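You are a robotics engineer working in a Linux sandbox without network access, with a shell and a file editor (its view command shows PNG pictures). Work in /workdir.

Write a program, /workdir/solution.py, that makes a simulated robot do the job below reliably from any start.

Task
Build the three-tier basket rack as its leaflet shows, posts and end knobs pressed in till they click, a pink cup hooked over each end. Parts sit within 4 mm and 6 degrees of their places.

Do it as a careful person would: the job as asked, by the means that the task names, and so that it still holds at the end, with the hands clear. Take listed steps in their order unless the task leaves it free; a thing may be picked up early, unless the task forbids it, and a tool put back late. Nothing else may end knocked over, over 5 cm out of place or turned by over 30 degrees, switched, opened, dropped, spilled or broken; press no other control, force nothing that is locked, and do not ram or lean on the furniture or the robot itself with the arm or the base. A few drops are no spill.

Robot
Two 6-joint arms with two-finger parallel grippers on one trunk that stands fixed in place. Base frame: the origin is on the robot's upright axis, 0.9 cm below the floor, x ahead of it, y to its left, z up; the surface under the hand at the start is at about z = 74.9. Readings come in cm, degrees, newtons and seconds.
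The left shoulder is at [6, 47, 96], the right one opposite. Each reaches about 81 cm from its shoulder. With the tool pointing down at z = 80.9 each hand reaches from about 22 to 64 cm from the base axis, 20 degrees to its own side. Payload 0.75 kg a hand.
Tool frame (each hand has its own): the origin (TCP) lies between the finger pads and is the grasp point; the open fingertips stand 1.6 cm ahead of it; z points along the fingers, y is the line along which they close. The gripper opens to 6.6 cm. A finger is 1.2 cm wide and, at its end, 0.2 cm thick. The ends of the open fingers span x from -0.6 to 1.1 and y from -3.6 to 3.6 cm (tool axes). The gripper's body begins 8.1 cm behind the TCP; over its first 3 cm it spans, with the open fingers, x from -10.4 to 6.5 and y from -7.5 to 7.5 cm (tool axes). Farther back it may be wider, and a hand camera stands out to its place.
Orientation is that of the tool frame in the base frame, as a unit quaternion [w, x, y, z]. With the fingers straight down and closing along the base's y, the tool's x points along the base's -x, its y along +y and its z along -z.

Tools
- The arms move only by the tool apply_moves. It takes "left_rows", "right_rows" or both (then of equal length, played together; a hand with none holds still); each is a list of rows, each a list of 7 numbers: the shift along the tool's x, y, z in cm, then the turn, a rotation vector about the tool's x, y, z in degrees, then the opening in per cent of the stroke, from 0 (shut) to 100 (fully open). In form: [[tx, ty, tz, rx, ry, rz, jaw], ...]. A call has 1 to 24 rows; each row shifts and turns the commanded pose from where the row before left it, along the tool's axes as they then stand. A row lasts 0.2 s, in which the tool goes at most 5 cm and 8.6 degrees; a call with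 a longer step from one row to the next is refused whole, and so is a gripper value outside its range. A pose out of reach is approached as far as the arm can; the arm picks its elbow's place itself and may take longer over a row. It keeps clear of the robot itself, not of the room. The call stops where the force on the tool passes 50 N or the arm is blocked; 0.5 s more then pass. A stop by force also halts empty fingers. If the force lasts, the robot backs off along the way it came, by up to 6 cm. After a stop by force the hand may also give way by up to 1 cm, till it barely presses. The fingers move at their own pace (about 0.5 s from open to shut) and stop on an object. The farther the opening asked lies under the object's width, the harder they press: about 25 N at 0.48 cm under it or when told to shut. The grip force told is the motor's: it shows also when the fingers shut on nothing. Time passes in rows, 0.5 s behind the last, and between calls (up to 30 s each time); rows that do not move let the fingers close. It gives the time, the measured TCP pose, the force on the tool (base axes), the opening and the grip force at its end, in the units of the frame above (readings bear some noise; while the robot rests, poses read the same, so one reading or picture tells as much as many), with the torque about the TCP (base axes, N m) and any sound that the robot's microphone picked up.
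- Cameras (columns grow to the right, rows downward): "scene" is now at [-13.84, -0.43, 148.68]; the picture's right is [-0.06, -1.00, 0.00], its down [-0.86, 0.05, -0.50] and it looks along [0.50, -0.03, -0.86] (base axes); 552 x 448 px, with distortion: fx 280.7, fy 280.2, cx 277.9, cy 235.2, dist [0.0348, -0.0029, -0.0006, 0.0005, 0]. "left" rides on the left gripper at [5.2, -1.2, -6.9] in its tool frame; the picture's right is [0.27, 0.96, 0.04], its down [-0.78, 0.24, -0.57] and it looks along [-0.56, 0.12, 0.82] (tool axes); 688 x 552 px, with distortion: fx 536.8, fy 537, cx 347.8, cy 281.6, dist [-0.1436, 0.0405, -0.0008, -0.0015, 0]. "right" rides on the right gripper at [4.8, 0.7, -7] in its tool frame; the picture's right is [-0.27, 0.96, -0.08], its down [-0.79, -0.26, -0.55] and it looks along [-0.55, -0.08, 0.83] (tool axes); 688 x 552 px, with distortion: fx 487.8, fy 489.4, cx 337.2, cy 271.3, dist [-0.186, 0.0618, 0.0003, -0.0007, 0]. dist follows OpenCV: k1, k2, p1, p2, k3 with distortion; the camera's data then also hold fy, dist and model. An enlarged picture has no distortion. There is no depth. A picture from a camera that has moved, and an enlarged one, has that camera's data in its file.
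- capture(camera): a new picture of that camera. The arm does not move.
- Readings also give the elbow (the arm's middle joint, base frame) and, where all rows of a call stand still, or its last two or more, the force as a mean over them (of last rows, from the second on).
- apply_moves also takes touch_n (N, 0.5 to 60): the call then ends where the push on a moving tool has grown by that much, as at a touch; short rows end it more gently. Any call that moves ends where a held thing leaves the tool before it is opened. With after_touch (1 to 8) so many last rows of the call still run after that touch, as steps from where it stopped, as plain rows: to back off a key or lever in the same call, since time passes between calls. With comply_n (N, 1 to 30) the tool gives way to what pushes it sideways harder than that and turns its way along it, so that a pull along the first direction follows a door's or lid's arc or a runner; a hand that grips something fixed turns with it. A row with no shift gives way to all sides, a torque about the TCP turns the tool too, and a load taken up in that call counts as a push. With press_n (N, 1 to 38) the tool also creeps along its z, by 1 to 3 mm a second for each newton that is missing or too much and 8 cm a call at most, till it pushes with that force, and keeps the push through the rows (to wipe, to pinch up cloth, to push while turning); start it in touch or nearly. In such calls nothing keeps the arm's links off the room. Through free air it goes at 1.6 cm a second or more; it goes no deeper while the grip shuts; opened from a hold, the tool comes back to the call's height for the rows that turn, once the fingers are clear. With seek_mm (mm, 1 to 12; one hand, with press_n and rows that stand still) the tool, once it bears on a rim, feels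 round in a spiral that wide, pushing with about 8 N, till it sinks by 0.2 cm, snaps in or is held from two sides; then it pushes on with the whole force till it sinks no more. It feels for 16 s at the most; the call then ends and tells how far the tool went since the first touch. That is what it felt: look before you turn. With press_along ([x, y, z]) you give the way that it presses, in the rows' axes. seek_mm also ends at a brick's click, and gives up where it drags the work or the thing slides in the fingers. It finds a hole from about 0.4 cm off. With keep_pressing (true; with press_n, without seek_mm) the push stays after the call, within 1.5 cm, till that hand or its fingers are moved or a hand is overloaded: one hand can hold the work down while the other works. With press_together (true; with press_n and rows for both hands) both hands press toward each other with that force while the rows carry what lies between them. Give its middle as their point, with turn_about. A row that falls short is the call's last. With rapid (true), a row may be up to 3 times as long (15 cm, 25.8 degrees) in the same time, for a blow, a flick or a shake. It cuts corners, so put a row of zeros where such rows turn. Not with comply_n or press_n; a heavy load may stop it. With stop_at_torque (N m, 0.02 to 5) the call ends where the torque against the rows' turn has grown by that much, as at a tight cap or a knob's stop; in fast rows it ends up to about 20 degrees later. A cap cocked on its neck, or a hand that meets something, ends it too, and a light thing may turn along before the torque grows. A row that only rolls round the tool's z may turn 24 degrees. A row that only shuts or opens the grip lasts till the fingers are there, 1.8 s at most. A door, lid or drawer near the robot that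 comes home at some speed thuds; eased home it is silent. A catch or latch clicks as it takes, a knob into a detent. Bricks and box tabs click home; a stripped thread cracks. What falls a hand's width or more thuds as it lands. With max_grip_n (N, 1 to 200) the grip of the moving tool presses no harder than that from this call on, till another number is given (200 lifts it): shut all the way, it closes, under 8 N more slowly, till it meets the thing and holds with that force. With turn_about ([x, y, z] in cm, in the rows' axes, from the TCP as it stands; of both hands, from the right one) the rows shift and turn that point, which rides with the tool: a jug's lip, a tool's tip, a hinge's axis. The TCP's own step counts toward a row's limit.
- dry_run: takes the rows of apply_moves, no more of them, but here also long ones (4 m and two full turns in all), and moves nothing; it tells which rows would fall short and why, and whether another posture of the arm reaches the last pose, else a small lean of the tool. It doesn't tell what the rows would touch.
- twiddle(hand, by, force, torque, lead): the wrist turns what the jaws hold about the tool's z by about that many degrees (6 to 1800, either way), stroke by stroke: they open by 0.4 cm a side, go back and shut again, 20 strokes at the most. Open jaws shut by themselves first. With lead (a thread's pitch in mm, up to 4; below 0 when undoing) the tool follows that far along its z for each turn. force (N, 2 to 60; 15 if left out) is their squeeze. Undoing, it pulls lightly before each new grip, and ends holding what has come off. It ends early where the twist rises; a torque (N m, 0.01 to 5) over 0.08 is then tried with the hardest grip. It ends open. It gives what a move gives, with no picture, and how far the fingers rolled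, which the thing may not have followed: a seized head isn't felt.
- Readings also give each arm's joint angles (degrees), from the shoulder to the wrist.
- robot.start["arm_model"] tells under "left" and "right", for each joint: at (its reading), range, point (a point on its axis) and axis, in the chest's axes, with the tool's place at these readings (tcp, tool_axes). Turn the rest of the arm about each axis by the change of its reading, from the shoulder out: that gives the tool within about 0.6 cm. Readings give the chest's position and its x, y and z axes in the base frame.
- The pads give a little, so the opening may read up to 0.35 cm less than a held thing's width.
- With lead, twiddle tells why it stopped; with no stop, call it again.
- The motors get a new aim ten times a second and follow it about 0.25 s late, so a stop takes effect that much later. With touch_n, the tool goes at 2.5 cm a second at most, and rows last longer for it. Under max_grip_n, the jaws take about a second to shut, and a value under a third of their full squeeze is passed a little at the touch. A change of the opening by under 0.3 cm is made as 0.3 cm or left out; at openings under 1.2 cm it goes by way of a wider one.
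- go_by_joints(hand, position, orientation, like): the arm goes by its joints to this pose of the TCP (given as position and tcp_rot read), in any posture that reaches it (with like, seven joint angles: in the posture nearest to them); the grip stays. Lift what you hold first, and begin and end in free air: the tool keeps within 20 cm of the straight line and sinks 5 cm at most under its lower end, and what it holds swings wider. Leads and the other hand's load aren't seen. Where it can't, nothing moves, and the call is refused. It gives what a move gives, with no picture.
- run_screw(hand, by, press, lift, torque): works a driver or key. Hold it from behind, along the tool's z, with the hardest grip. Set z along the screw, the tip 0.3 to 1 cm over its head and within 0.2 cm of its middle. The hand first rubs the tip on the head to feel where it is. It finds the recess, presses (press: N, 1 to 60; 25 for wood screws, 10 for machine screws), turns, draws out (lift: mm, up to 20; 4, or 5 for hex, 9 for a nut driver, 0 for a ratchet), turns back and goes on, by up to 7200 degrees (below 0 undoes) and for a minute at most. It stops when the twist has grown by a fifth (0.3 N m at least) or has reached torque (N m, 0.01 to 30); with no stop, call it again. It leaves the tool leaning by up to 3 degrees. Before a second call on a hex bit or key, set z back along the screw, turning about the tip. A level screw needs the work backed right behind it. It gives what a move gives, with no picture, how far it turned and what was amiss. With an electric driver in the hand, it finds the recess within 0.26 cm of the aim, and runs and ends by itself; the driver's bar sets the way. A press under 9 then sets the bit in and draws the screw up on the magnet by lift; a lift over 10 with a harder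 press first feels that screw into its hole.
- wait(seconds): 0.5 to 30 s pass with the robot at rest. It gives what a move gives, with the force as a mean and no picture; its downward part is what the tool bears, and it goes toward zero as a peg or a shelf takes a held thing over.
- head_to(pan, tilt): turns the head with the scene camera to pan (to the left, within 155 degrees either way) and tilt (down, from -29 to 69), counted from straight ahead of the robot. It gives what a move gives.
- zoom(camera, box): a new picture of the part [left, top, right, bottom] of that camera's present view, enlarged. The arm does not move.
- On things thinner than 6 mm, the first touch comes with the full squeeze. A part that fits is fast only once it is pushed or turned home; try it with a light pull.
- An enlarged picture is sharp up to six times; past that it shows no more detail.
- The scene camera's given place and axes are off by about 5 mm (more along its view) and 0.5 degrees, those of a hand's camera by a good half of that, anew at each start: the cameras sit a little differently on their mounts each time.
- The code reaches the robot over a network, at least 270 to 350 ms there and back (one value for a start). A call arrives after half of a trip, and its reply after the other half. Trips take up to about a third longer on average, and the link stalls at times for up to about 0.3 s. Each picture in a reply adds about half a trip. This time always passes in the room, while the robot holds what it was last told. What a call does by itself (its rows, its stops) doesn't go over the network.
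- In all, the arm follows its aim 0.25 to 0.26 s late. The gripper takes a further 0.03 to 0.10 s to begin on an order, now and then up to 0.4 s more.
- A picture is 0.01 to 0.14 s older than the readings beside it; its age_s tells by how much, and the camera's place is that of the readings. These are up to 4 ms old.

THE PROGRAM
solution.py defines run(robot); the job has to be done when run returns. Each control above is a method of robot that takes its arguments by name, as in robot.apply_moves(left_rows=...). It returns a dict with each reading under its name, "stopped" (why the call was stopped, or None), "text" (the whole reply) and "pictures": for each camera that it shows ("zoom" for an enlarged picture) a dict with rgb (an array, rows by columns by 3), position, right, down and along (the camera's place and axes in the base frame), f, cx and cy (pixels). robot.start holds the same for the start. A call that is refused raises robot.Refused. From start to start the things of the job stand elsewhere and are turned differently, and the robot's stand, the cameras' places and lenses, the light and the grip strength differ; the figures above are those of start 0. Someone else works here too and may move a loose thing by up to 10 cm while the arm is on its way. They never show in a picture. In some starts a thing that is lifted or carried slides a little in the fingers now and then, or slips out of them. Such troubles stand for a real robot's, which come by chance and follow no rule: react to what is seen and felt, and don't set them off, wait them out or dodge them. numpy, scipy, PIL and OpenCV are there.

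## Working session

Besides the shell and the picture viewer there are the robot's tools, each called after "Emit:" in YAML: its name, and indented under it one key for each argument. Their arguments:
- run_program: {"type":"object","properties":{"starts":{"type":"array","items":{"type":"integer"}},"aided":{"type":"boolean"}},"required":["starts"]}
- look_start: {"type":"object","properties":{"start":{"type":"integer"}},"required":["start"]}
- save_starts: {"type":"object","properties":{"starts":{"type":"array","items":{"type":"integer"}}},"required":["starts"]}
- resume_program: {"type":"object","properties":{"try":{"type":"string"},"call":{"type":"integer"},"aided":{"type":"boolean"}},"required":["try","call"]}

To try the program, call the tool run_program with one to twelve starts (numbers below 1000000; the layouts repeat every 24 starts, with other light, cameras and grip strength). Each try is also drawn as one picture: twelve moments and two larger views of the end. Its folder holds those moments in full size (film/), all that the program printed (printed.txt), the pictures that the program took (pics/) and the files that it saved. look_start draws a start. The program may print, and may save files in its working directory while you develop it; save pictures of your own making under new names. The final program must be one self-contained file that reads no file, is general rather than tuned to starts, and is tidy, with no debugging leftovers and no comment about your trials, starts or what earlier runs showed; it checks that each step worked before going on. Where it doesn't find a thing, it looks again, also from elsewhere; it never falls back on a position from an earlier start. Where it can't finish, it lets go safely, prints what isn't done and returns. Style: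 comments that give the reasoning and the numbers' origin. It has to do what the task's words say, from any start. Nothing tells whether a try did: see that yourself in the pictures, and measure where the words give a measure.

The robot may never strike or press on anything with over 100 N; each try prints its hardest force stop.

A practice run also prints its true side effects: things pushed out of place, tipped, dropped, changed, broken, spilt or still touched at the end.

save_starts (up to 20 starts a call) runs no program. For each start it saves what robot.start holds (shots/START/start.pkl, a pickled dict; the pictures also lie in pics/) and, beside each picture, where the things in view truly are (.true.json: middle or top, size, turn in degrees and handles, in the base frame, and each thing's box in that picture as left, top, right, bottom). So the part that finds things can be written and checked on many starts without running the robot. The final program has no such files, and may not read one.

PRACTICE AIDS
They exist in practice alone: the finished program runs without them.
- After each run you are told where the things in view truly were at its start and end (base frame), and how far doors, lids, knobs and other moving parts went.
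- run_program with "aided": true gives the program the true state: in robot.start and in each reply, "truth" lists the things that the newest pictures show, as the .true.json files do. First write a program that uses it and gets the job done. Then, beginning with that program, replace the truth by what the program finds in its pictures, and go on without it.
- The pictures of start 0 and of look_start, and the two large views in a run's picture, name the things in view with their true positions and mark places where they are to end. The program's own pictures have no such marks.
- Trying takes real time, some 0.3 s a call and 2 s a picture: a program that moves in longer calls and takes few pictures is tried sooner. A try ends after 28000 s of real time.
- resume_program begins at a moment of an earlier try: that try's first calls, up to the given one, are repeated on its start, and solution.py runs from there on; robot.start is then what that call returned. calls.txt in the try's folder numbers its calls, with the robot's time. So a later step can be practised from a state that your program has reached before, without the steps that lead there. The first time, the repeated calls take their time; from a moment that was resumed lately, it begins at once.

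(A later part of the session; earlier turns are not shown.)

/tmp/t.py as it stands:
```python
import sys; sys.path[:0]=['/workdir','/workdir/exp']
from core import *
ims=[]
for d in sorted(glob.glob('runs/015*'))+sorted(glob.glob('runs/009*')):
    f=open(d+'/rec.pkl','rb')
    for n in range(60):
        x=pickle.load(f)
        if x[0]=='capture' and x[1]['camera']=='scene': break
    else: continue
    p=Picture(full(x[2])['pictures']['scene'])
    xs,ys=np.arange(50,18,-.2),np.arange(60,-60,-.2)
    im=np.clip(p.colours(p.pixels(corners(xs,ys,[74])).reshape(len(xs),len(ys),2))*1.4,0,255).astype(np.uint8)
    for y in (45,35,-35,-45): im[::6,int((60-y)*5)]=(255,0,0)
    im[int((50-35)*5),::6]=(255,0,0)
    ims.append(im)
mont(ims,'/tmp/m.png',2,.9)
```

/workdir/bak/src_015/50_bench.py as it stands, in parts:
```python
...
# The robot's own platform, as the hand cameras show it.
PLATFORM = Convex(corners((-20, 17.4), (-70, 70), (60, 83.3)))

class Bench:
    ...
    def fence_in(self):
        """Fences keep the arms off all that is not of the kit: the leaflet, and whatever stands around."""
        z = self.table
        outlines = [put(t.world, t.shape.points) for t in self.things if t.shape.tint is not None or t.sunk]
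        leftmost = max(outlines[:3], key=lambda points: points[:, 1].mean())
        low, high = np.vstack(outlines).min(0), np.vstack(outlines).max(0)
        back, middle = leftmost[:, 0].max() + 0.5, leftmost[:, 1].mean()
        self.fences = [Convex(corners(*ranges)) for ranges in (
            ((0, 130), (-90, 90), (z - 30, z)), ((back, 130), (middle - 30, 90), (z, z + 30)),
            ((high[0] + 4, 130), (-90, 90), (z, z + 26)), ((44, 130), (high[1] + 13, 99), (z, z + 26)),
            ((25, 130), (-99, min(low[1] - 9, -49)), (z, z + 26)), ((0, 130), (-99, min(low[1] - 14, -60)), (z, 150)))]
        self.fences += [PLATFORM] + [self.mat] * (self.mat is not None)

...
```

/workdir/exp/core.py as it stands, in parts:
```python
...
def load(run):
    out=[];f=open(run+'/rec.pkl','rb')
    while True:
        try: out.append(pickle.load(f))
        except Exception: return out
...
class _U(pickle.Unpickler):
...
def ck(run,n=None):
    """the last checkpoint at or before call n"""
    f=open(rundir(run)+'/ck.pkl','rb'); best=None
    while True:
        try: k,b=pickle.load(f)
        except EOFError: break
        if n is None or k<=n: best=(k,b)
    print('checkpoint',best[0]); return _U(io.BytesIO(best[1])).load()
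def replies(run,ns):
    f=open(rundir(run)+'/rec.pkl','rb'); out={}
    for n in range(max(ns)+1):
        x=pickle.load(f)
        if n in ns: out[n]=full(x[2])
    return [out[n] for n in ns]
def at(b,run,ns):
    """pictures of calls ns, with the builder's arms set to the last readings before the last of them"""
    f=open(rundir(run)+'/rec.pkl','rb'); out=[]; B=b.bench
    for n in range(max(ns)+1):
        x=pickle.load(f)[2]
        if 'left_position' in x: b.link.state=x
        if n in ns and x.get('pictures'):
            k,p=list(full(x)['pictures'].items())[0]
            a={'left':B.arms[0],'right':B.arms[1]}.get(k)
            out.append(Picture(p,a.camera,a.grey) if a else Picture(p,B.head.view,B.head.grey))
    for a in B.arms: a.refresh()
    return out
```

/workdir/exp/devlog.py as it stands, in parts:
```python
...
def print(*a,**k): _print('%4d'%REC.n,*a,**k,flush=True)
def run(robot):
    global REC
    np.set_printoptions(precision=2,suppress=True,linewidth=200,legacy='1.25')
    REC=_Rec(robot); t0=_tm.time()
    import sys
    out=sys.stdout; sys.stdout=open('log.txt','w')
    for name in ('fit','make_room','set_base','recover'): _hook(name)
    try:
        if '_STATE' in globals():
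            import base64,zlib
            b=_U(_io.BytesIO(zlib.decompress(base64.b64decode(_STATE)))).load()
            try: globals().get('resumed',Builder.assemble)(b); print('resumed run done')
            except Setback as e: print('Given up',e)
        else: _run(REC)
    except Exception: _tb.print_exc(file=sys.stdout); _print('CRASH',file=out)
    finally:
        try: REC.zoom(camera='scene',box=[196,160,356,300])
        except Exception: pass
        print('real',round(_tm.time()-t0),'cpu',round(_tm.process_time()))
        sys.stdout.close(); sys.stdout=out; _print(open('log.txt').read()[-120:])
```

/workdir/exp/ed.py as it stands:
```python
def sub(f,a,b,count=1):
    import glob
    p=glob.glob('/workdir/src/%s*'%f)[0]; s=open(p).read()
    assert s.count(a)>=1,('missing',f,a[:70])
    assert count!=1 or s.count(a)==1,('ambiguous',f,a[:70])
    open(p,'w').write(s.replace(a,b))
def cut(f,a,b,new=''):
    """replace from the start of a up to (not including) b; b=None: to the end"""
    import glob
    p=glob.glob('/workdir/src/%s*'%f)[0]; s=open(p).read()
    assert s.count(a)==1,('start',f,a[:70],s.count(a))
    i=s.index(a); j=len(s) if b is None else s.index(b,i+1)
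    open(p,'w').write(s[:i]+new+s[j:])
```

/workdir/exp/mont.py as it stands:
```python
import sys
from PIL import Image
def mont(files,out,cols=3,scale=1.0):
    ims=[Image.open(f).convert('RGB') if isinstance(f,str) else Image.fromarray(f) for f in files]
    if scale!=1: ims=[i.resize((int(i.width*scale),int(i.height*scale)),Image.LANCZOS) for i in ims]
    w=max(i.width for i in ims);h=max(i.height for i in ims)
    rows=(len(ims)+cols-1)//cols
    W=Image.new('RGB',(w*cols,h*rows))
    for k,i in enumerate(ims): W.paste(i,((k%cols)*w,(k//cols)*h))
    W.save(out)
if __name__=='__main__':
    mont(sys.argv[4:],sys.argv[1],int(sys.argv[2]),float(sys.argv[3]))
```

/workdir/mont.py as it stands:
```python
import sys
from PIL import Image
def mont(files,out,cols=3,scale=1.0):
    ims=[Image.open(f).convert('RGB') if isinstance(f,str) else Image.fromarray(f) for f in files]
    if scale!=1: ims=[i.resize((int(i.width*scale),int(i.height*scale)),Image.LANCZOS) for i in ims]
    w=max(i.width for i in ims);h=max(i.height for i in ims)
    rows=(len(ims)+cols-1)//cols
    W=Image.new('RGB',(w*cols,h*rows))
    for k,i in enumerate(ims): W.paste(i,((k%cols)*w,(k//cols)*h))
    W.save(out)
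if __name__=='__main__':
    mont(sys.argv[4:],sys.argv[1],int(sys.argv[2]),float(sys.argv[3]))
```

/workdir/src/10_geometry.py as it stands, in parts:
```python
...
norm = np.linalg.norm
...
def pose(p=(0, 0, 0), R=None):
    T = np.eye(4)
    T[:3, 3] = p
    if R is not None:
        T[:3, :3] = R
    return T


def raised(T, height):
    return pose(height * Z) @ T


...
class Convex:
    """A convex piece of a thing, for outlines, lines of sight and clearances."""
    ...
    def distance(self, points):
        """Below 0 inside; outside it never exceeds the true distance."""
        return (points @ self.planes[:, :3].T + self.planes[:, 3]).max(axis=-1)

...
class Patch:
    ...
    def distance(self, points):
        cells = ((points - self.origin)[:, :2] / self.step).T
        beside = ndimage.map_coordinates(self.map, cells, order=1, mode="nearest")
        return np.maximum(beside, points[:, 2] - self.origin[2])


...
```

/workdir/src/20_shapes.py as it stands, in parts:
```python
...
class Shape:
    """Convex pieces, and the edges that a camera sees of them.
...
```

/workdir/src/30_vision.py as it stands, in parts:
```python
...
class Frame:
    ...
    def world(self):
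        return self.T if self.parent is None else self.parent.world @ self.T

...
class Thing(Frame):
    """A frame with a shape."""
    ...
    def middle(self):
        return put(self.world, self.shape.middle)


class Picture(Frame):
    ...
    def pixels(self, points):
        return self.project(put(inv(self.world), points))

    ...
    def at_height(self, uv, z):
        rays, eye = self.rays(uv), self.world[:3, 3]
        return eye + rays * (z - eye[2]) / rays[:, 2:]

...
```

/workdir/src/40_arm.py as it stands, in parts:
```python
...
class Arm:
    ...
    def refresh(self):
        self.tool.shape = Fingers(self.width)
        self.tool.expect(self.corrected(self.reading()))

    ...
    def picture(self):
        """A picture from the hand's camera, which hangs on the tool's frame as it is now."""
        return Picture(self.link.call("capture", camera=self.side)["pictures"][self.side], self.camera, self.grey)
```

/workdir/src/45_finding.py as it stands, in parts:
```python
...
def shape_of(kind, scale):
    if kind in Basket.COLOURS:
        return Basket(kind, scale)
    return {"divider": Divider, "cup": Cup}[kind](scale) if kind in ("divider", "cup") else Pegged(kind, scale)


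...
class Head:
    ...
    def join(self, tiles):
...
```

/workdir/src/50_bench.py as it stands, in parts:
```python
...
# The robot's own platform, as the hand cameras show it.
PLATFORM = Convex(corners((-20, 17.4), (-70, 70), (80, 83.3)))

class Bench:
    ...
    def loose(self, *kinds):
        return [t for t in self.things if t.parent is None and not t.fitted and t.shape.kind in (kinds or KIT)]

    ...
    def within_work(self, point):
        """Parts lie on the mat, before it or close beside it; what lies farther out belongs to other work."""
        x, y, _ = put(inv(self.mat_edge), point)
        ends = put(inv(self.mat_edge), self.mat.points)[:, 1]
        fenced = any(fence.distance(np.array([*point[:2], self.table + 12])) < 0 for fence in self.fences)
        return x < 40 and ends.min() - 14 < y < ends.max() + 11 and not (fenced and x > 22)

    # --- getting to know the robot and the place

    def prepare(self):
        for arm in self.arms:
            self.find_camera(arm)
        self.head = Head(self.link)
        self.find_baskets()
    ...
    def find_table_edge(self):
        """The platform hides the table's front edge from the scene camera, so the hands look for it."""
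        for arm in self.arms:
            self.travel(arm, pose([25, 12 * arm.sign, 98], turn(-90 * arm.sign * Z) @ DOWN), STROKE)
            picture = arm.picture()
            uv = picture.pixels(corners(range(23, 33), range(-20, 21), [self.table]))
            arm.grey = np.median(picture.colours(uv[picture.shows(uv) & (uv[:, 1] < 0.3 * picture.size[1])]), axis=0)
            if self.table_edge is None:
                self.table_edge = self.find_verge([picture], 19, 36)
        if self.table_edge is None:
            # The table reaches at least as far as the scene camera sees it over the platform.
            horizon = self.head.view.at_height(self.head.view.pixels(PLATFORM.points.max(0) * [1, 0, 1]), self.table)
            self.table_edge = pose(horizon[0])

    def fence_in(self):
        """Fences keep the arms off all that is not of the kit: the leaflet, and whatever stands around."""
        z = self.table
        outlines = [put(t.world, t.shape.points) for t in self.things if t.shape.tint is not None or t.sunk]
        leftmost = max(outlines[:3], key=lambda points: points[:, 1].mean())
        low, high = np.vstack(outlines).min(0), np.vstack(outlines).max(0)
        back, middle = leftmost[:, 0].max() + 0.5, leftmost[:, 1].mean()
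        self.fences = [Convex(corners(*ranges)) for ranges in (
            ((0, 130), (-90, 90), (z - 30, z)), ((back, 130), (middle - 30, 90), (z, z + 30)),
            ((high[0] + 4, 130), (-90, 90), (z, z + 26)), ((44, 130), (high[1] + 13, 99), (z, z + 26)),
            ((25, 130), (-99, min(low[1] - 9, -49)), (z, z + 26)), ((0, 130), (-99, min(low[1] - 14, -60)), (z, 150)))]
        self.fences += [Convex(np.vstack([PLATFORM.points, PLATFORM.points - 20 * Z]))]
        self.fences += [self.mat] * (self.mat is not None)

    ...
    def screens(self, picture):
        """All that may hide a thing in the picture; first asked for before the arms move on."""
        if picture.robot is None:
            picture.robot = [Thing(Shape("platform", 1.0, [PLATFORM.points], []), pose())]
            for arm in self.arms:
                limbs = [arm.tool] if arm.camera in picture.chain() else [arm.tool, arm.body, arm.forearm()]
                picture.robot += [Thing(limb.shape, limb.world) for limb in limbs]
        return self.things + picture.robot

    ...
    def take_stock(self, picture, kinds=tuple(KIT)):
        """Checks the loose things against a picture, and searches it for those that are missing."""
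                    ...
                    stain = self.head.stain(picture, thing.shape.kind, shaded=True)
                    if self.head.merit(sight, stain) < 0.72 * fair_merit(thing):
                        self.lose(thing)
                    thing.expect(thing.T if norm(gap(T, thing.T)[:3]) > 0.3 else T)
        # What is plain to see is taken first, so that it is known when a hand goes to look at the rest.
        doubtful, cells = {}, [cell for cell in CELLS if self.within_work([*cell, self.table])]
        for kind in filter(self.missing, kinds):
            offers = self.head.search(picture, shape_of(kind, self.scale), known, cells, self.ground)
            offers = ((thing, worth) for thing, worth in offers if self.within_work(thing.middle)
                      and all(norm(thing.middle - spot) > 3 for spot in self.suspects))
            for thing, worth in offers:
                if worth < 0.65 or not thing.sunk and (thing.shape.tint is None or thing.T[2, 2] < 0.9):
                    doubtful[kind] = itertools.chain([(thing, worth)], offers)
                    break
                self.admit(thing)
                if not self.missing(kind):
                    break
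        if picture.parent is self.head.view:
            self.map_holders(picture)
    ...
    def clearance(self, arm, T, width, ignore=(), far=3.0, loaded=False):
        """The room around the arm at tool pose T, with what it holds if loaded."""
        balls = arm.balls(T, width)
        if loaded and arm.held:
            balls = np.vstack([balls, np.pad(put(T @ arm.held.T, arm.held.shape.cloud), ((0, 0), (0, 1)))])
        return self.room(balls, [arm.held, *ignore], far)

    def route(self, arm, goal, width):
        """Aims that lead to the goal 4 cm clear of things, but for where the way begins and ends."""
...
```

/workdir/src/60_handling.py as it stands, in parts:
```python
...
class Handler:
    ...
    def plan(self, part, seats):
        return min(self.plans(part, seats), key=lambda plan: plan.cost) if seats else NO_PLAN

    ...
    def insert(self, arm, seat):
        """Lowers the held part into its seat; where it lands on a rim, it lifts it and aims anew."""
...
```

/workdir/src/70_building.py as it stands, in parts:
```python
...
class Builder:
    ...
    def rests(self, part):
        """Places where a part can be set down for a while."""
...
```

```bash
cd /workdir && cat > /tmp/p.py <<'E'
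import sys; sys.path.insert(0,'/workdir/exp')
from ed import *
sub('50','(80, 83.3)))','(60, 83.3)))')
sub('50',"self.fences += [Convex(np.vstack([PLATFORM.points, PLATFORM.points - 20 * Z]))]\n        self.fences += [self.mat]","self.fences += [PLATFORM] + [self.mat]")
sub('50','''            picture.robot = [Thing(Shape("platform", 1.0, [PLATFORM.points], []), pose())]
''','''            deck = np.c_[PLATFORM.points[:, :2], np.maximum(PLATFORM.points[:, 2], self.table + 5)]
            picture.robot = [Thing(Shape("platform", 1.0, [deck], []), pose())]
''')
sub('50','''        fenced = any(fence.distance(np.array([*point[:2], self.table + 12])) < 0 for fence in self.fences)
        return x < 40 and ends.min() - 14 < y < ends.max() + 11 and not (fenced and x > 22)
''','''        return x < 40 and ends.min() - 14 < y < ends.max() + 11

    def credible(self, thing):
        """Behind the fences, white paper and labels can pass for posts and knobs."""
        fenced = any(fence.distance(thing.middle + 12 * Z) < 0 for fence in self.fences)
        suspect = any(norm(thing.middle - spot) < 3 for spot in self.suspects)
        return self.within_work(thing.middle) and not suspect and not (fenced and thing.shape.tint is None)
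''')
sub('50','''            offers = ((thing, worth) for thing, worth in offers if self.within_work(thing.middle)
                      and all(norm(thing.middle - spot) > 3 for spot in self.suspects))
''','''            offers = (offer for offer in offers if self.credible(offer[0]))
''')
sub('50','''            horizon = self.head.view.at_height(self.head.view.pixels(PLATFORM.points.max(0) * [1, 0, 1]), self.table)
            self.table_edge = pose(horizon[0])
''','''            brink = self.head.view.pixels(PLATFORM.points.max(0) * [1, 0, 1])
            self.table_edge = pose(self.head.view.at_height(brink, self.table)[0])
''')
E
python3 /tmp/p.py
python3 - <<'E'
s=open('/workdir/exp/core.py').read()
s=s.replace("return _U(io.BytesIO(best[1])).load()","return renew(_U(io.BytesIO(best[1])).load())")
s+='''
def renew(b):
    B=b.bench
    for t in B.things: t.shape=shape_of(t.shape.kind,B.scale)
    for a in B.arms: a.body.shape.pieces=tuple(a.body.shape.pieces); a.refresh()
    B.__dict__.setdefault('suspects',[]); return b
'''
open('/workdir/exp/core.py','w').write(s)
s=open('/workdir/exp/devlog.py').read()
s=s.replace("""            try: globals().get('resumed'""","""            B=b.bench
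            for t in B.things: t.shape=shape_of(t.shape.kind,B.scale)
            for a in B.arms: a.body.shape.pieces=tuple(a.body.shape.pieces); a.refresh()
            B.__dict__.setdefault('suspects',[])
            try: globals().get('resumed'""")
open('/workdir/exp/devlog.py','w').write(s)
E
cat > /tmp/t2.py <<'E'
import sys; sys.path[:0]=['/workdir','/workdir/exp']
from core import *
b=ck('015_start11',118); B=b.bench
rs=replies('015_start11',list(range(64,70)))
pic=B.head.join([r['pictures']['zoom'] for r in rs[:6]]); at(b,'015_start11',[69])
B.things=B.things[:3]; B.study=lambda t,p: True
t0=time.time(); B.take_stock(pic); print(time.time()-t0)
b=ck('015_start2',825); B=b.bench; H=b.handler
k=min(B.loose('knob'),key=lambda t:t.middle[0])
for seats in (b.seats,b.rests(k)):
    t0=time.time(); p=H.plan(k,seats); print(time.time()-t0,p.cost)
    if p.arm:
        print(p.pick[:3,2],p.seat.world[:3,3],p.seat.cost,p.opening,[round(B.clearance(p.arm,raised(p.pick,h),p.opening),2) for h in (0,2,5,8,12,20)])
        print(len(B.route(p.arm,raised(p.pick,8),p.opening)))
E
python3 /tmp/t2.py; python3 /tmp/t.py
```

```text
checkpoint 118
   ? cup 0.98 [ 41.72 -39.19  78.08] 0
   ? cup 0.96 [ 50.19 -41.84  78.13] 0
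   ? divider 0.99 [ 40.16 -27.27  77.93] 1
   ? divider 0.96 [ 44.93 -25.63  77.94] 1
   ? divider 1.0 [ 47.02 -27.08  77.95] 0
   ? divider 0.98 [ 50.48 -27.01  77.93] 0
   ? long post 1.0 [43.38 20.35 80.46] 0
   ? long post 1.0 [44.31 25.2  80.46] 0
   ? long post 1.0 [42.42 15.5  80.47] 0
   ? long post 0.98 [46.39  9.69 80.46] 0
   ? short post 1.0 [41.47 10.64 79.41] 0
   ? short post 1.0 [49.2  24.26 79.41] 0
   ? short post 0.93 [48.21 19.37 79.42] 0
   ? short post 0.93 [47.27 14.55 79.42] 0
   ? knob 1.0 [ 40.64 -11.39  77.41] 0
   ? knob 1.0 [41.29 -6.67 77.41] 0
   ? knob 1.0 [41.93 -1.95 77.41] 0
   ? knob 1.0 [33.15 -0.61 75.95] 94
10.55815863609314
checkpoint 825
4.357928991317749 6.0
9.04087781906128 3.5833749223259366
[-0.35 -0.32 -0.88] [29.67 33.31 74.68] 2.06 3.945563157593212 [0.51, 0.7, 1.91, 1.91, 1.91, 3.0]
42
```

```bash
cd /workdir && ./mk && python3 exp/lint.py; nproc; df -h /workdir | tail -1; du -sh runs
```

```text
2
/dev/vda        252G  4.2G   77G   6% /
2.7G	runs
```

Emit:
run_program:
  starts: [0,1,3,4,5,7,8,9,10,12,13,19]

```text
start 0: the program ran to its end; ended at 2069 s after 1080 calls; force stops 0; side effects: none; picture: runs/016_start0/film.png
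truly, at the start (base frame, cm): purple rack basket middle [53.5, -0.3, 78.2], turned -76.0 degrees; green rack basket middle [59.8, 29.5, 77.8], turned -92.0 degrees; blue rack basket middle [64.6, -26.1, 77.8], turned 93.0 degrees; yellow divider middle [42.4, -21.7, 78.2], turned 95.0 degrees; yellow divider middle [44.4, -21.8, 78.2], turned 95.0 degrees; yellow divider middle [47.9, -23.7, 78.2], turned 98.0 degrees; yellow divider middle [52.6, -20.8, 78.2], turned -85.0 degrees; pink hanging cup middle [41.7, -35.7, 78.5], turned -148.0 degrees; pink hanging cup middle [51.9, -36.6, 78.5], turned -165.0 degrees; long white post middle [42.3, 18.8, 80.7], turned 73.0 degrees; short grey post middle [41.3, 28.7, 79.7], turned 44.0 degrees; white end knob middle [29.0, 14.7, 76.1], turned 153.0 degrees; long white post middle [46.2, 29.2, 80.7], turned -49.0 degrees; short grey post middle [46.7, 24.2, 79.7], turned 114.0 degrees; white end knob middle [41.5, -3.9, 77.7], turned 73.0 degrees; long white post middle [47.2, 19.3, 80.7], turned 102.0 degrees
truly, at the end (base frame, cm): purple rack basket middle [27.0, 1.0, 77.2], turned -85.0 degrees; green rack basket middle [27.0, 1.0, 88.0], turned -85.0 degrees; blue rack basket middle [27.0, 1.0, 96.4], turned 95.0 degrees; yellow divider middle [26.7, 4.2, 88.3], turned -175.0 degrees; yellow divider middle [26.8, 4.2, 77.8], turned -175.0 degrees; yellow divider middle [27.4, -2.1, 77.8], turned 5.0 degrees; yellow divider middle [27.3, -2.1, 88.3], turned -175.0 degrees; pink hanging cup middle [26.1, 12.6, 95.9], turned -85.0 degrees; pink hanging cup middle [28.0, -10.5, 95.9], turned 95.0 degrees; white end knob middle [32.8, 11.1, 98.6], turned -136.0 degrees; long white post middle [19.5, 9.9,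 82.8], turned 154.0 degrees; short grey post middle [21.3, -9.0, 92.2], turned 37.0 degrees; white end knob middle [21.3, -9.0, 98.6], turned 133.0 degrees; short grey post middle [19.6, 9.9, 92.2], turned 99.0 degrees; white end knob middle [19.6, 9.9, 98.6], turned -11.0 degrees; long white post middle [21.3, -9.0, 82.8], turned -38.0 degrees
ed True [-0.08  0.05 -0.03  0.05 -2.37  0.05] [(0.95, 188), (0.94, 222)]
1079 The rack is built.
1080 real 2816 cpu 327

start 1: the program ran to its end; ended at 1814 s after 967 calls; force stops 0; side effects: none; picture: runs/016_start1/film.png
truly, at the start (base frame, cm): purple rack basket middle [56.6, 0.9, 77.8], turned -83.0 degrees; green rack basket middle [60.5, 26.2, 77.4], turned 89.0 degrees; blue rack basket middle [74.9, -28.4, 77.4], turned -58.0 degrees; yellow divider middle [44.7, -20.1, 77.9], turned -83.0 degrees; yellow divider middle [46.9, -19.1, 77.9], turned 97.0 degrees; yellow divider middle [50.3, -19.7, 77.9], turned 103.0 degrees; yellow divider middle [55.2, -18.8, 77.9], turned 97.0 degrees; pink hanging cup middle [44.8, -35.4, 78.2], turned -13.0 degrees; pink hanging cup middle [58.2, -33.9, 78.2], turned -62.0 degrees; long white post middle [42.6, 16.1, 80.5], turned -63.0 degrees; short grey post middle [47.7, 16.3, 79.4], turned -166.0 degrees; white end knob middle [41.7, 11.6, 76.7], turned 16.0 degrees; long white post middle [46.9, 31.6, 80.5], turned -1.0 degrees; short grey post middle [47.4, 21.4, 79.4], turned -80.0 degrees; white end knob middle [44.2, 1.4, 77.3], turned -15.0 degrees; long white post middle [42.1, 26.3, 80.5], turned 166.0 degrees
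truly, at the end (base frame, cm): purple rack basket middle [28.2, 1.5, 76.9], turned -84.0 degrees; green rack basket middle [28.1, 1.5, 88.1], turned 96.0 degrees; blue rack basket middle [28.1, 1.5, 96.7], turned 96.0 degrees; yellow divider middle [28.4, -1.7, 88.4], turned -174.0 degrees; yellow divider middle [27.7, 4.8, 77.5], turned -174.0 degrees; yellow divider middle [28.5, -1.7, 77.5], turned 6.0 degrees; yellow divider middle [27.7, 4.7, 88.4], turned 6.0 degrees; pink hanging cup middle [29.4, -10.5, 96.2], turned 96.0 degrees; pink hanging cup middle [26.7, 13.4, 96.2], turned -84.0 degrees; short grey post middle [22.3, -9.0, 92.4], turned -174.0 degrees; white end knob middle [33.8, 12.0, 99.0], turned -4.0 degrees; white end knob middle [20.2, 10.5, 99.0], turned 115.0 degrees; long white post middle [22.4, -9.0, 82.7], turned 126.0 degrees; white end knob middle [36.0, -7.5, 99.0], turned -48.0 degrees; long white post middle [20.2, 10.6, 82.7], turned 65.0 degrees; short grey post middle [20.2, 10.5, 92.4], turned -68.0 degrees
ed True [-0.08 -0.03 -0.07  0.31 -2.36  0.19] [(0.94, 155), (0.87, 228)]
 966 The rack is built.
 967 real 2486 cpu 291

start 3: the program ran to its end; ended at 2034 s after 1043 calls; force stops 0; side effects: none; picture: runs/016_start3/film.png
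truly, at the start (base frame, cm): purple rack basket middle [55.7, -7.2, 76.4], turned -98.0 degrees; green rack basket middle [64.2, 17.5, 76.1], turned 79.0 degrees; blue rack basket middle [72.7, -37.9, 76.0], turned 43.0 degrees; yellow divider middle [42.9, -25.7, 76.5], turned 87.0 degrees; yellow divider middle [44.7, -26.2, 76.5], turned 90.0 degrees; yellow divider middle [49.6, -26.5, 76.5], turned 89.0 degrees; yellow divider middle [51.5, -26.2, 76.5], turned 90.0 degrees; pink hanging cup middle [42.5, -38.6, 76.8], turned -179.0 degrees; pink hanging cup middle [51.7, -38.3, 76.8], turned 178.0 degrees; long white post middle [49.9, 27.9, 79.0], turned 91.0 degrees; short grey post middle [45.0, 22.8, 78.0], turned -33.0 degrees; white end knob middle [29.7, 9.9, 74.4], turned 162.0 degrees; long white post middle [44.9, 27.8, 79.0], turned 92.0 degrees; short grey post middle [50.1, 18.0, 78.0], turned -89.0 degrees; white end knob middle [42.0, -7.2, 76.0], turned 88.0 degrees; long white post middle [50.0, 22.9, 79.0], turned -86.0 degrees
truly, at the end (base frame, cm): purple rack basket middle [27.4, 1.5, 75.5], turned -90.0 degrees; green rack basket middle [27.3, 1.5, 86.4], turned 90.0 degrees; blue rack basket middle [27.3, 1.5, 94.7], turned 90.0 degrees; yellow divider middle [27.4, 4.6, 76.2], turned 0.0 degrees; yellow divider middle [27.3, 4.6, 86.6], turned 180.0 degrees; yellow divider middle [27.4, -1.7, 76.2], turned 0.0 degrees; yellow divider middle [27.3, -1.7, 86.6], turned 0.0 degrees; pink hanging cup middle [27.3, 13.1, 94.2], turned -90.0 degrees; pink hanging cup middle [27.2, -10.2, 94.2], turned 90.0 degrees; short grey post middle [20.6, -8.0, 90.6], turned -68.0 degrees; white end knob middle [20.6, 11.0, 96.9], turned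 -79.0 degrees; long white post middle [20.7, 11.0, 81.1], turned 106.0 degrees; white end knob middle [20.6, -8.1, 96.9], turned 173.0 degrees; long white post middle [20.7, -8.0, 81.1], turned 175.0 degrees; white end knob middle [33.9, -8.1, 96.9], turned 94.0 degrees; short grey post middle [20.6, 11.0, 90.6], turned -86.0 degrees
ed True [-0.14  0.02 -0.13 -0.23 -0.88 -0.02] [(0.95, 158), (0.64, 218)]
1042 The rack is built.
1043 real 2784 cpu 344

start 4: the program ran to its end; ended at 2724 s after 1187 calls; force stops 2, the hardest at 60 N; side effects: none; picture: runs/016_start4/film.png
truly, at the start (base frame, cm): purple rack basket middle [59.7, -6.9, 77.3], turned -91.0 degrees; green rack basket middle [68.1, -43.2, 76.9], turned 96.0 degrees; blue rack basket middle [68.4, 18.7, 76.9], turned -89.0 degrees; yellow divider middle [55.1, -27.1, 77.4], turned -93.0 degrees; yellow divider middle [52.9, -26.8, 77.4], turned -92.0 degrees; yellow divider middle [49.1, -26.7, 77.4], turned -92.0 degrees; yellow divider middle [46.8, -25.6, 77.4], turned -93.0 degrees; pink hanging cup middle [45.1, -39.6, 77.7], turned 178.0 degrees; pink hanging cup middle [53.1, -40.6, 77.7], turned -3.0 degrees; long white post middle [49.2, 16.5, 80.1], turned 156.0 degrees; short grey post middle [48.7, 21.9, 79.0], turned -111.0 degrees; white end knob middle [47.4, 6.0, 76.0], turned 87.0 degrees; long white post middle [55.1, 11.6, 80.1], turned -171.0 degrees; short grey post middle [53.7, 27.8, 79.0], turned -98.0 degrees; white end knob middle [46.6, -9.2, 76.8], turned 170.0 degrees; long white post middle [49.7, 11.1, 80.1], turned 162.0 degrees
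truly, at the end (base frame, cm): purple rack basket middle [28.5, 0.7, 76.4], turned -97.0 degrees; green rack basket middle [28.4, 0.7, 88.3], turned 83.0 degrees; blue rack basket middle [68.4, 18.7, 76.9], turned -89.0 degrees; yellow divider middle [28.1, -2.8, 77.1], turned 173.0 degrees; yellow divider middle [28.9, 4.1, 77.1], turned 173.0 degrees; yellow divider middle [28.1, -2.7, 88.6], turned 174.0 degrees; yellow divider middle [46.4, -24.9, 76.8], turned 86.0 degrees; pink hanging cup middle [45.1, -39.6, 77.7], turned 178.0 degrees; pink hanging cup middle [53.1, -40.6, 77.7], turned -3.0 degrees; long white post middle [22.4, 11.9, 82.5], turned 131.0 degrees; short grey post middle [48.7, 22.1, 79.0], turned -112.0 degrees; white end knob middle [35.4, 33.2, 75.1], turned -77.0 degrees; long white post middle [34.6, -10.6, 82.5], turned 119.0 degrees; short grey post middle [53.7, 27.9, 79.0], turned -99.0 degrees; white end knob middle [46.6, -9.7, 76.8], turned 169.0 degrees; long white post middle [37.0, 10.2, 82.5], turned 156.0 degrees
ider', 'green'), ('short post', 'green'), ('blue', 'green'), ('knob', 'blue'), ('cup', 'blue')].
1187 real 3248 cpu 549

start 5: the program ran to its end; ended at 2178 s after 1017 calls; force stops 0; side effects: none; picture: runs/016_start5/film.png
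truly, at the start (base frame, cm): purple rack basket middle [57.9, -3.4, 77.9], turned -95.0 degrees; green rack basket middle [65.3, 21.0, 77.5], turned -88.0 degrees; blue rack basket middle [73.6, -34.7, 77.5], turned 178.0 degrees; yellow divider middle [43.8, -23.9, 78.0], turned -88.0 degrees; yellow divider middle [47.4, -23.8, 78.0], turned 92.0 degrees; yellow divider middle [50.9, -23.7, 78.0], turned 92.0 degrees; yellow divider middle [54.5, -23.6, 78.0], turned -88.0 degrees; pink hanging cup middle [44.8, -38.6, 78.2], turned -165.0 degrees; pink hanging cup middle [54.8, -36.2, 78.2], turned 16.0 degrees; long white post middle [52.2, 17.8, 80.6], turned -166.0 degrees; short grey post middle [47.0, 35.0, 76.4], turned 116.0 degrees; white end knob middle [37.8, 13.1, 75.7], turned 133.0 degrees; long white post middle [47.1, 17.7, 80.6], turned -80.0 degrees; short grey post middle [47.2, 12.5, 79.5], turned 59.0 degrees; white end knob middle [44.9, -5.8, 77.4], turned 48.0 degrees; long white post middle [47.0, 22.8, 80.6], turned 92.0 degrees
truly, at the end (base frame, cm): purple rack basket middle [29.0, 2.1, 76.9], turned -87.0 degrees; green rack basket middle [29.0, 2.0, 88.2], turned -87.0 degrees; blue rack basket middle [29.0, 2.0, 96.9], turned -87.0 degrees; yellow divider middle [29.2, -1.2, 77.6], turned -177.0 degrees; yellow divider middle [28.8, 5.3, 88.5], turned -178.0 degrees; yellow divider middle [29.1, -1.2, 88.5], turned 3.0 degrees; yellow divider middle [28.9, 5.4, 77.6], turned -177.0 degrees; pink hanging cup middle [28.5, 14.1, 96.4], turned -87.0 degrees; pink hanging cup middle [29.5, -10.1, 96.4], turned 93.0 degrees; short grey post middle [21.7, 11.6, 92.6], turned 27.0 degrees; white end knob middle [21.7, 11.6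, 99.2], turned 5.0 degrees; long white post middle [21.7, 11.6, 82.8], turned -108.0 degrees; white end knob middle [22.5, -8.2, 99.2], turned 113.0 degrees; long white post middle [22.5, -8.1, 82.8], turned 45.0 degrees; short grey post middle [22.6, -8.2, 92.6], turned -19.0 degrees; white end knob middle [35.5, 12.2, 99.2], turned 125.0 degrees
ed True [-0.09 -0.01 -0.09  0.01 -2.43  0.05] [(0.92, 180), (0.97, 215)]
1016 The rack is built.
1017 real 3123 cpu 465

start 7: the program ran to its end; ended at 2264 s after 1176 calls; force stops 0; side effects: none; picture: runs/016_start7/film.png
truly, at the start (base frame, cm): purple rack basket middle [52.2, -2.7, 77.5], turned -81.0 degrees; green rack basket middle [67.9, -33.1, 77.1], turned 109.0 degrees; blue rack basket middle [60.4, 22.6, 77.1], turned -89.0 degrees; yellow divider middle [40.5, -25.9, 77.6], turned 94.0 degrees; yellow divider middle [43.9, -25.7, 77.6], turned 94.0 degrees; yellow divider middle [48.3, -24.0, 77.6], turned 93.0 degrees; yellow divider middle [50.7, -25.2, 77.6], turned 94.0 degrees; pink hanging cup middle [40.6, -37.9, 77.8], turned -108.0 degrees; pink hanging cup middle [50.1, -39.0, 77.8], turned 42.0 degrees; long white post middle [40.7, 24.1, 80.0], turned -100.0 degrees; short grey post middle [41.9, 14.4, 79.0], turned 93.0 degrees; white end knob middle [32.8, 9.9, 75.4], turned 136.0 degrees; long white post middle [41.3, 19.3, 80.0], turned -83.0 degrees; short grey post middle [46.2, 19.9, 79.0], turned 10.0 degrees; white end knob middle [40.5, -8.0, 77.0], turned -6.0 degrees; long white post middle [46.8, 15.0, 80.0], turned -62.0 degrees
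truly, at the end (base frame, cm): purple rack basket middle [27.2, 1.2, 76.5], turned -87.0 degrees; green rack basket middle [27.1, 1.2, 87.3], turned 93.0 degrees; blue rack basket middle [34.0, -51.3, 76.2], turned 130.0 degrees; yellow divider middle [27.0, 4.4, 77.2], turned -177.0 degrees; yellow divider middle [27.0, 4.3, 87.6], turned -177.0 degrees; yellow divider middle [27.2, -1.8, 77.2], turned 3.0 degrees; yellow divider middle [27.3, -1.9, 87.6], turned 3.0 degrees; pink hanging cup middle [40.9, -38.0, 77.8], turned -108.0 degrees; pink hanging cup middle [26.8, -42.3, 76.9], turned -50.0 degrees; long white post middle [21.0, -8.5, 82.1], turned -32.0 degrees; short grey post middle [20.1, 10.4, 91.5], turned 36.0 degrees; white end knob middle [45.1, -54.3, 78.3], turned -138.0 degrees; short grey post middle [21.0, -8.5, 91.5], turned 9.0 degrees; white end knob middle [33.1, -39.9, 78.3], turned -84.0 degrees; long white post middle [20.1, 10.4, 82.1], turned 152.0 degrees; short grey post middle [33.3, 11.0, 91.5], turned 166.0 degrees
[0.26 0.  ] -0.6 30.6 12
1175 Given up, since the rack is not seen. Not done: [('cup', 'blue')].
1176 real 3262 cpu 411

start 8: the program ran to its end; ended at 2037 s after 1024 calls; force stops 0; side effects: none; picture: runs/016_start8/film.png
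truly, at the start (base frame, cm): purple rack basket middle [54.1, 5.0, 76.5], turned -85.0 degrees; green rack basket middle [59.6, 30.9, 76.1], turned 98.0 degrees; blue rack basket middle [74.8, -22.8, 76.0], turned -156.0 degrees; yellow divider middle [42.4, -19.1, 76.6], turned -84.0 degrees; yellow divider middle [45.8, -18.8, 76.6], turned 96.0 degrees; yellow divider middle [48.2, -19.1, 76.6], turned 98.0 degrees; yellow divider middle [52.8, -18.1, 76.6], turned 96.0 degrees; pink hanging cup middle [45.7, -31.6, 76.8], turned -172.0 degrees; pink hanging cup middle [53.9, -30.8, 76.8], turned 150.0 degrees; long white post middle [44.0, 31.8, 79.1], turned 164.0 degrees; short grey post middle [37.2, 33.8, 78.0], turned 140.0 degrees; white end knob middle [37.2, 11.5, 75.3], turned 124.0 degrees; long white post middle [41.6, 36.2, 79.1], turned -35.0 degrees; short grey post middle [46.4, 27.3, 78.0], turned 97.0 degrees; white end knob middle [42.1, -1.3, 76.0], turned 18.0 degrees; long white post middle [41.9, 24.9, 79.1], turned -55.0 degrees
truly, at the end (base frame, cm): purple rack basket middle [27.4, 1.0, 75.5], turned -83.0 degrees; green rack basket middle [27.4, 1.0, 86.6], turned 97.0 degrees; blue rack basket middle [27.4, 1.0, 95.1], turned -83.0 degrees; yellow divider middle [27.8, -2.2, 86.9], turned -173.0 degrees; yellow divider middle [27.1, 4.1, 76.2], turned 7.0 degrees; yellow divider middle [27.8, -2.1, 76.2], turned 7.0 degrees; yellow divider middle [27.0, 4.1, 86.9], turned 7.0 degrees; pink hanging cup middle [26.0, 12.7, 94.6], turned -83.0 degrees; pink hanging cup middle [28.8, -10.7, 94.6], turned 97.0 degrees; long white post middle [21.9, -9.4, 81.2], turned 65.0 degrees; short grey post middle [19.5, 9.7, 90.8],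 turned 124.0 degrees; white end knob middle [32.9, 11.4, 97.3], turned -171.0 degrees; short grey post middle [32.9, 11.4, 90.8], turned 64.0 degrees; white end knob middle [35.3, -7.7, 97.3], turned 30.0 degrees; white end knob middle [21.9, -9.5, 97.3], turned 63.0 degrees; long white post middle [19.5, 9.8, 81.2], turned 145.0 degrees
ed True [-0.1   0.12 -0.1   0.03 -2.58  0.01] [(0.98, 213), (0.95, 236)]
1023 The rack is built.
1024 real 2768 cpu 384

start 9: the program ran to its end; ended at 1952 s after 966 calls; force stops 0; side effects: none; picture: runs/016_start9/film.png
truly, at the start (base frame, cm): purple rack basket middle [53.7, -2.8, 76.9], turned -91.0 degrees; green rack basket middle [64.9, -40.5, 76.5], turned -85.0 degrees; blue rack basket middle [63.0, 22.3, 76.5], turned 86.0 degrees; yellow divider middle [46.9, -17.7, 77.0], turned -21.0 degrees; yellow divider middle [44.5, -19.6, 77.0], turned -19.0 degrees; yellow divider middle [44.2, -24.9, 77.0], turned -21.0 degrees; yellow divider middle [42.9, -28.4, 77.0], turned 159.0 degrees; pink hanging cup middle [39.5, -37.8, 77.3], turned -174.0 degrees; pink hanging cup middle [47.8, -37.4, 77.3], turned 8.0 degrees; long white post middle [40.8, 16.4, 79.7], turned 94.0 degrees; short grey post middle [46.2, 15.1, 78.6], turned -93.0 degrees; white end knob middle [40.6, -10.5, 76.4], turned 8.0 degrees; long white post middle [42.1, 21.7, 79.7], turned -144.0 degrees; short grey post middle [47.5, 20.5, 78.6], turned -103.0 degrees; white end knob middle [40.7, -5.2, 76.4], turned 139.0 degrees; long white post middle [48.7, 25.8, 79.7], turned -73.0 degrees
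truly, at the end (base frame, cm): purple rack basket middle [27.1, 2.3, 75.9], turned -91.0 degrees; green rack basket middle [27.1, 2.3, 88.0], turned -91.0 degrees; blue rack basket middle [27.0, 2.3, 97.3], turned 89.0 degrees; yellow divider middle [27.0, -1.2, 88.3], turned -1.0 degrees; yellow divider middle [27.0, -1.2, 76.6], turned -1.0 degrees; yellow divider middle [27.2, 5.8, 88.3], turned 179.0 degrees; yellow divider middle [27.1, 5.8, 76.6], turned -1.0 degrees; pink hanging cup middle [27.3, 15.2, 96.7], turned -91.0 degrees; pink hanging cup middle [26.9, -10.7, 96.7], turned 89.0 degrees; long white post middle [19.9, 13.0, 82.1], turned 131.0 degrees; white end knob middle [19.5, -8.2, 99.7], turned 130.0 degrees; short grey post middle [19.5, -8.2, 92.6], turned -156.0 degrees; white end knob middle [34.3, -8.4, 99.7], turned 129.0 degrees; white end knob middle [19.8, 12.9, 99.7], turned -31.0 degrees; long white post middle [19.6, -8.2, 82.1], turned -15.0 degrees; short grey post middle [19.8, 13.0, 92.6], turned -71.0 degrees
ed True [-0.1   0.03 -0.11  0.04 -2.45  0.02] [(0.95, 171), (0.98, 230)]
 965 The rack is built.
 966 real 2907 cpu 451

start 10: the program ran to its end; ended at 2389 s after 1109 calls; force stops 0; side effects: none; picture: runs/016_start10/film.png
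truly, at the start (base frame, cm): purple rack basket middle [53.9, -0.3, 77.6], turned -86.0 degrees; green rack basket middle [70.4, -26.4, 77.2], turned 7.0 degrees; blue rack basket middle [59.8, 26.1, 77.2], turned 97.0 degrees; yellow divider middle [53.2, -20.3, 77.7], turned -87.0 degrees; yellow divider middle [49.5, -20.5, 77.7], turned -87.0 degrees; yellow divider middle [47.2, -20.8, 77.7], turned -92.0 degrees; yellow divider middle [42.1, -20.9, 77.7], turned 93.0 degrees; pink hanging cup middle [44.4, -34.5, 78.0], turned -176.0 degrees; pink hanging cup middle [52.1, -34.4, 78.0], turned 173.0 degrees; long white post middle [42.3, 14.8, 80.4], turned 0.0 degrees; short grey post middle [41.2, 37.4, 76.2], turned -146.0 degrees; white end knob middle [34.6, 8.2, 75.9], turned -178.0 degrees; long white post middle [46.6, 31.2, 80.4], turned -4.0 degrees; short grey post middle [41.9, 20.1, 79.2], turned -178.0 degrees; white end knob middle [41.6, -4.4, 77.1], turned -80.0 degrees; long white post middle [41.6, 25.5, 80.4], turned -81.0 degrees
truly, at the end (base frame, cm): purple rack basket middle [26.7, 1.6, 76.7], turned -85.0 degrees; green rack basket middle [26.6, 1.6, 88.4], turned 95.0 degrees; blue rack basket middle [26.6, 1.6, 97.4], turned 95.0 degrees; yellow divider middle [26.4, 5.1, 88.7], turned -175.0 degrees; yellow divider middle [26.9, -1.7, 88.7], turned -175.0 degrees; yellow divider middle [27.0, -1.7, 77.4], turned -175.0 degrees; yellow divider middle [26.5, 5.0, 77.4], turned -175.0 degrees; pink hanging cup middle [25.6, 14.2, 96.9], turned -85.0 degrees; pink hanging cup middle [27.6, -10.9, 96.9], turned 95.0 degrees; white end knob middle [34.6, -8.0, 99.8], turned 63.0 degrees; white end knob middle [18.6, 11.3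, 99.8], turned 22.0 degrees; long white post middle [20.4, -9.2, 82.7], turned 93.0 degrees; short grey post middle [20.3, -9.2, 92.9], turned -18.0 degrees; white end knob middle [20.3, -9.2, 99.8], turned 97.0 degrees; long white post middle [18.7, 11.3, 82.7], turned 65.0 degrees; short grey post middle [18.6, 11.3, 92.9], turned 49.0 degrees
ed True [-0.1   0.03 -0.09  0.29 -2.36  0.07] [(0.93, 210), (0.93, 230)]
1108 The rack is built.
1109 real 3225 cpu 478

start 12: the program ran to its end; ended at 1946 s after 1060 calls; force stops 0; side effects: none; picture: runs/016_start12/film.png
truly, at the start (base frame, cm): purple rack basket middle [56.3, -1.1, 77.6], turned -85.0 degrees; green rack basket middle [59.6, 27.8, 77.2], turned 100.0 degrees; blue rack basket middle [72.1, -31.7, 77.2], turned 70.0 degrees; yellow divider middle [47.4, -27.6, 77.7], turned -178.0 degrees; yellow divider middle [47.3, -23.9, 77.7], turned -178.0 degrees; yellow divider middle [47.1, -20.1, 77.7], turned 2.0 degrees; yellow divider middle [47.0, -16.4, 77.7], turned 2.0 degrees; pink hanging cup middle [46.0, -37.6, 78.0], turned -171.0 degrees; pink hanging cup middle [55.9, -35.5, 78.0], turned -174.0 degrees; long white post middle [46.5, 31.9, 80.4], turned 175.0 degrees; short grey post middle [41.4, 15.6, 79.3], turned 8.0 degrees; white end knob middle [33.0, 13.0, 75.4], turned -37.0 degrees; long white post middle [41.3, 21.0, 80.4], turned -144.0 degrees; short grey post middle [41.2, 26.4, 79.3], turned 68.0 degrees; white end knob middle [43.1, 0.4, 77.1], turned 112.0 degrees; long white post middle [41.1, 31.7, 80.4], turned -134.0 degrees
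truly, at the end (base frame, cm): purple rack basket middle [27.8, 1.2, 76.6], turned -86.0 degrees; green rack basket middle [27.8, 1.2, 88.5], turned 93.0 degrees; blue rack basket middle [27.8, 1.2, 97.6], turned 93.0 degrees; yellow divider middle [28.1, -2.2, 77.4], turned -176.0 degrees; yellow divider middle [27.7, 4.6, 77.4], turned 4.0 degrees; yellow divider middle [27.6, 4.6, 88.8], turned 3.0 degrees; yellow divider middle [28.0, -2.2, 88.8], turned 3.0 degrees; pink hanging cup middle [28.5, -11.5, 97.1], turned 93.0 degrees; pink hanging cup middle [27.1, 13.9, 97.1], turned -87.0 degrees; short grey post middle [19.9, 11.1, 93.1], turned -115.0 degrees; white end knob middle [34.4, 12.0, 100.0], turned 141.0 degrees; long white post middle [21.2, -9.6, 82.8], turned 179.0 degrees; white end knob middle [19.9, 11.1, 100.0], turned -149.0 degrees; long white post middle [20.0, 11.1, 82.8], turned -114.0 degrees; short grey post middle [21.2, -9.6, 93.1], turned -54.0 degrees; white end knob middle [21.2, -9.6, 100.0], turned 176.0 degrees
ed True [-0.11  0.04 -0.09  0.04 -2.66 -0.14] [(0.95, 236), (0.97, 245)]
1059 The rack is built.
1060 real 2681 cpu 334

start 13: the program ran to its end; ended at 1867 s after 952 calls; force stops 1, the hardest at 50 N; side effects: none; picture: runs/016_start13/film.png
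truly, at the start (base frame, cm): purple rack basket middle [53.3, -12.2, 78.0], turned -76.0 degrees; green rack basket middle [61.0, 15.4, 77.6], turned 91.0 degrees; blue rack basket middle [64.6, -42.8, 77.6], turned -92.0 degrees; yellow divider middle [39.3, -33.6, 78.1], turned 90.0 degrees; yellow divider middle [42.7, -33.6, 78.1], turned 90.0 degrees; yellow divider middle [46.0, -33.6, 78.1], turned 90.0 degrees; yellow divider middle [49.3, -33.6, 78.1], turned 90.0 degrees; pink hanging cup middle [40.1, -49.7, 78.3], turned -166.0 degrees; pink hanging cup middle [46.7, -47.8, 78.3], turned -177.0 degrees; long white post middle [48.6, 12.1, 80.5], turned 49.0 degrees; short grey post middle [49.4, 7.4, 79.5], turned 69.0 degrees; white end knob middle [31.6, 2.1, 75.9], turned -95.0 degrees; long white post middle [43.9, 11.3, 80.5], turned 162.0 degrees; short grey post middle [44.7, 6.6, 79.5], turned -3.0 degrees; white end knob middle [41.1, -14.8, 77.5], turned -131.0 degrees; long white post middle [43.1, 16.1, 80.5], turned -124.0 degrees
truly, at the end (base frame, cm): purple rack basket middle [26.7, 2.2, 77.0], turned 89.0 degrees; green rack basket middle [26.8, 2.2, 87.6], turned 89.0 degrees; blue rack basket middle [26.8, 2.2, 95.7], turned -91.0 degrees; yellow divider middle [26.7, -0.9, 77.7], turned -1.0 degrees; yellow divider middle [26.8, 5.2, 87.9], turned 179.0 degrees; yellow divider middle [26.7, 5.2, 77.7], turned 179.0 degrees; yellow divider middle [26.7, -0.9, 87.9], turned -1.0 degrees; pink hanging cup middle [27.2, 13.5, 95.2], turned -91.0 degrees; pink hanging cup middle [26.6, -9.1, 95.2], turned 89.0 degrees; white end knob middle [33.4, 11.4, 97.9], turned -142.0 degrees; long white post middle [20.1, -7.0, 82.5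], turned 71.0 degrees; short grey post middle [20.4, 11.5, 91.7], turned -28.0 degrees; white end knob middle [20.2, -6.9, 97.9], turned -58.0 degrees; short grey post middle [20.1, -7.0, 91.7], turned 143.0 degrees; white end knob middle [33.1, -7.2, 97.9], turned 171.0 degrees; long white post middle [20.4, 11.5, 82.5], turned -30.0 degrees
ted True [-0.08  0.17 -0.05 -0.08 -2.32 -0.08] [(0.9, 192), (0.93, 203)]
 951 The rack is built.
 952 real 2518 cpu 316

start 19: the program ran to its end; ended at 1920 s after 989 calls; force stops 0; side effects: none; picture: runs/016_start19/film.png
truly, at the start (base frame, cm): purple rack basket middle [55.0, -8.6, 77.3], turned -96.0 degrees; green rack basket middle [66.5, -39.2, 76.9], turned 4.0 degrees; blue rack basket middle [64.0, 17.2, 76.9], turned 82.0 degrees; yellow divider middle [44.8, -23.3, 77.4], turned -5.0 degrees; yellow divider middle [45.5, -25.9, 77.4], turned -4.0 degrees; yellow divider middle [45.4, -28.3, 77.4], turned -7.0 degrees; yellow divider middle [45.8, -30.9, 77.4], turned -1.0 degrees; pink hanging cup middle [33.7, -41.4, 77.4], turned 71.0 degrees; pink hanging cup middle [49.2, -42.3, 77.7], turned -155.0 degrees; long white post middle [45.9, 20.1, 80.1], turned -10.0 degrees; short grey post middle [50.7, 9.0, 79.0], turned 117.0 degrees; white end knob middle [23.5, 9.3, 75.1], turned -2.0 degrees; long white post middle [45.6, 14.7, 80.1], turned -54.0 degrees; short grey post middle [51.7, 25.1, 79.0], turned 23.0 degrees; white end knob middle [41.6, -10.7, 76.8], turned 45.0 degrees; long white post middle [51.0, 14.4, 80.1], turned 167.0 degrees
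truly, at the end (base frame, cm): purple rack basket middle [28.2, 1.9, 76.3], turned -94.0 degrees; green rack basket middle [28.1, 1.9, 88.2], turned 86.0 degrees; blue rack basket middle [28.1, 1.9, 97.3], turned 86.0 degrees; yellow divider middle [27.9, -1.6, 88.5], turned -4.0 degrees; yellow divider middle [28.5, 5.3, 77.1], turned 176.0 degrees; yellow divider middle [28.4, 5.3, 88.5], turned 176.0 degrees; yellow divider middle [28.0, -1.5, 77.1], turned -4.0 degrees; pink hanging cup middle [27.4, -10.7, 96.7], turned 86.0 degrees; pink hanging cup middle [29.0, 14.6, 96.7], turned -94.0 degrees; long white post middle [21.7, 12.7, 82.5], turned -44.0 degrees; white end knob middle [34.6, -9.0, 99.7], turned -148.0 degrees; short grey post middle [20.1, -7.9, 92.8], turned -34.0 degrees; white end knob middle [20.1, -7.9, 99.7], turned 169.0 degrees; long white post middle [20.2, -7.9, 82.5], turned 66.0 degrees; white end knob middle [21.6, 12.8, 99.7], turned 162.0 degrees; short grey post middle [21.7, 12.7, 92.8], turned -48.0 degrees
ed True [-0.05  0.03 -0.06  0.02 -2.7  -0.06] [(0.95, 236), (0.95, 221)]
 988 The rack is built.
 989 real 2710 cpu 336
```

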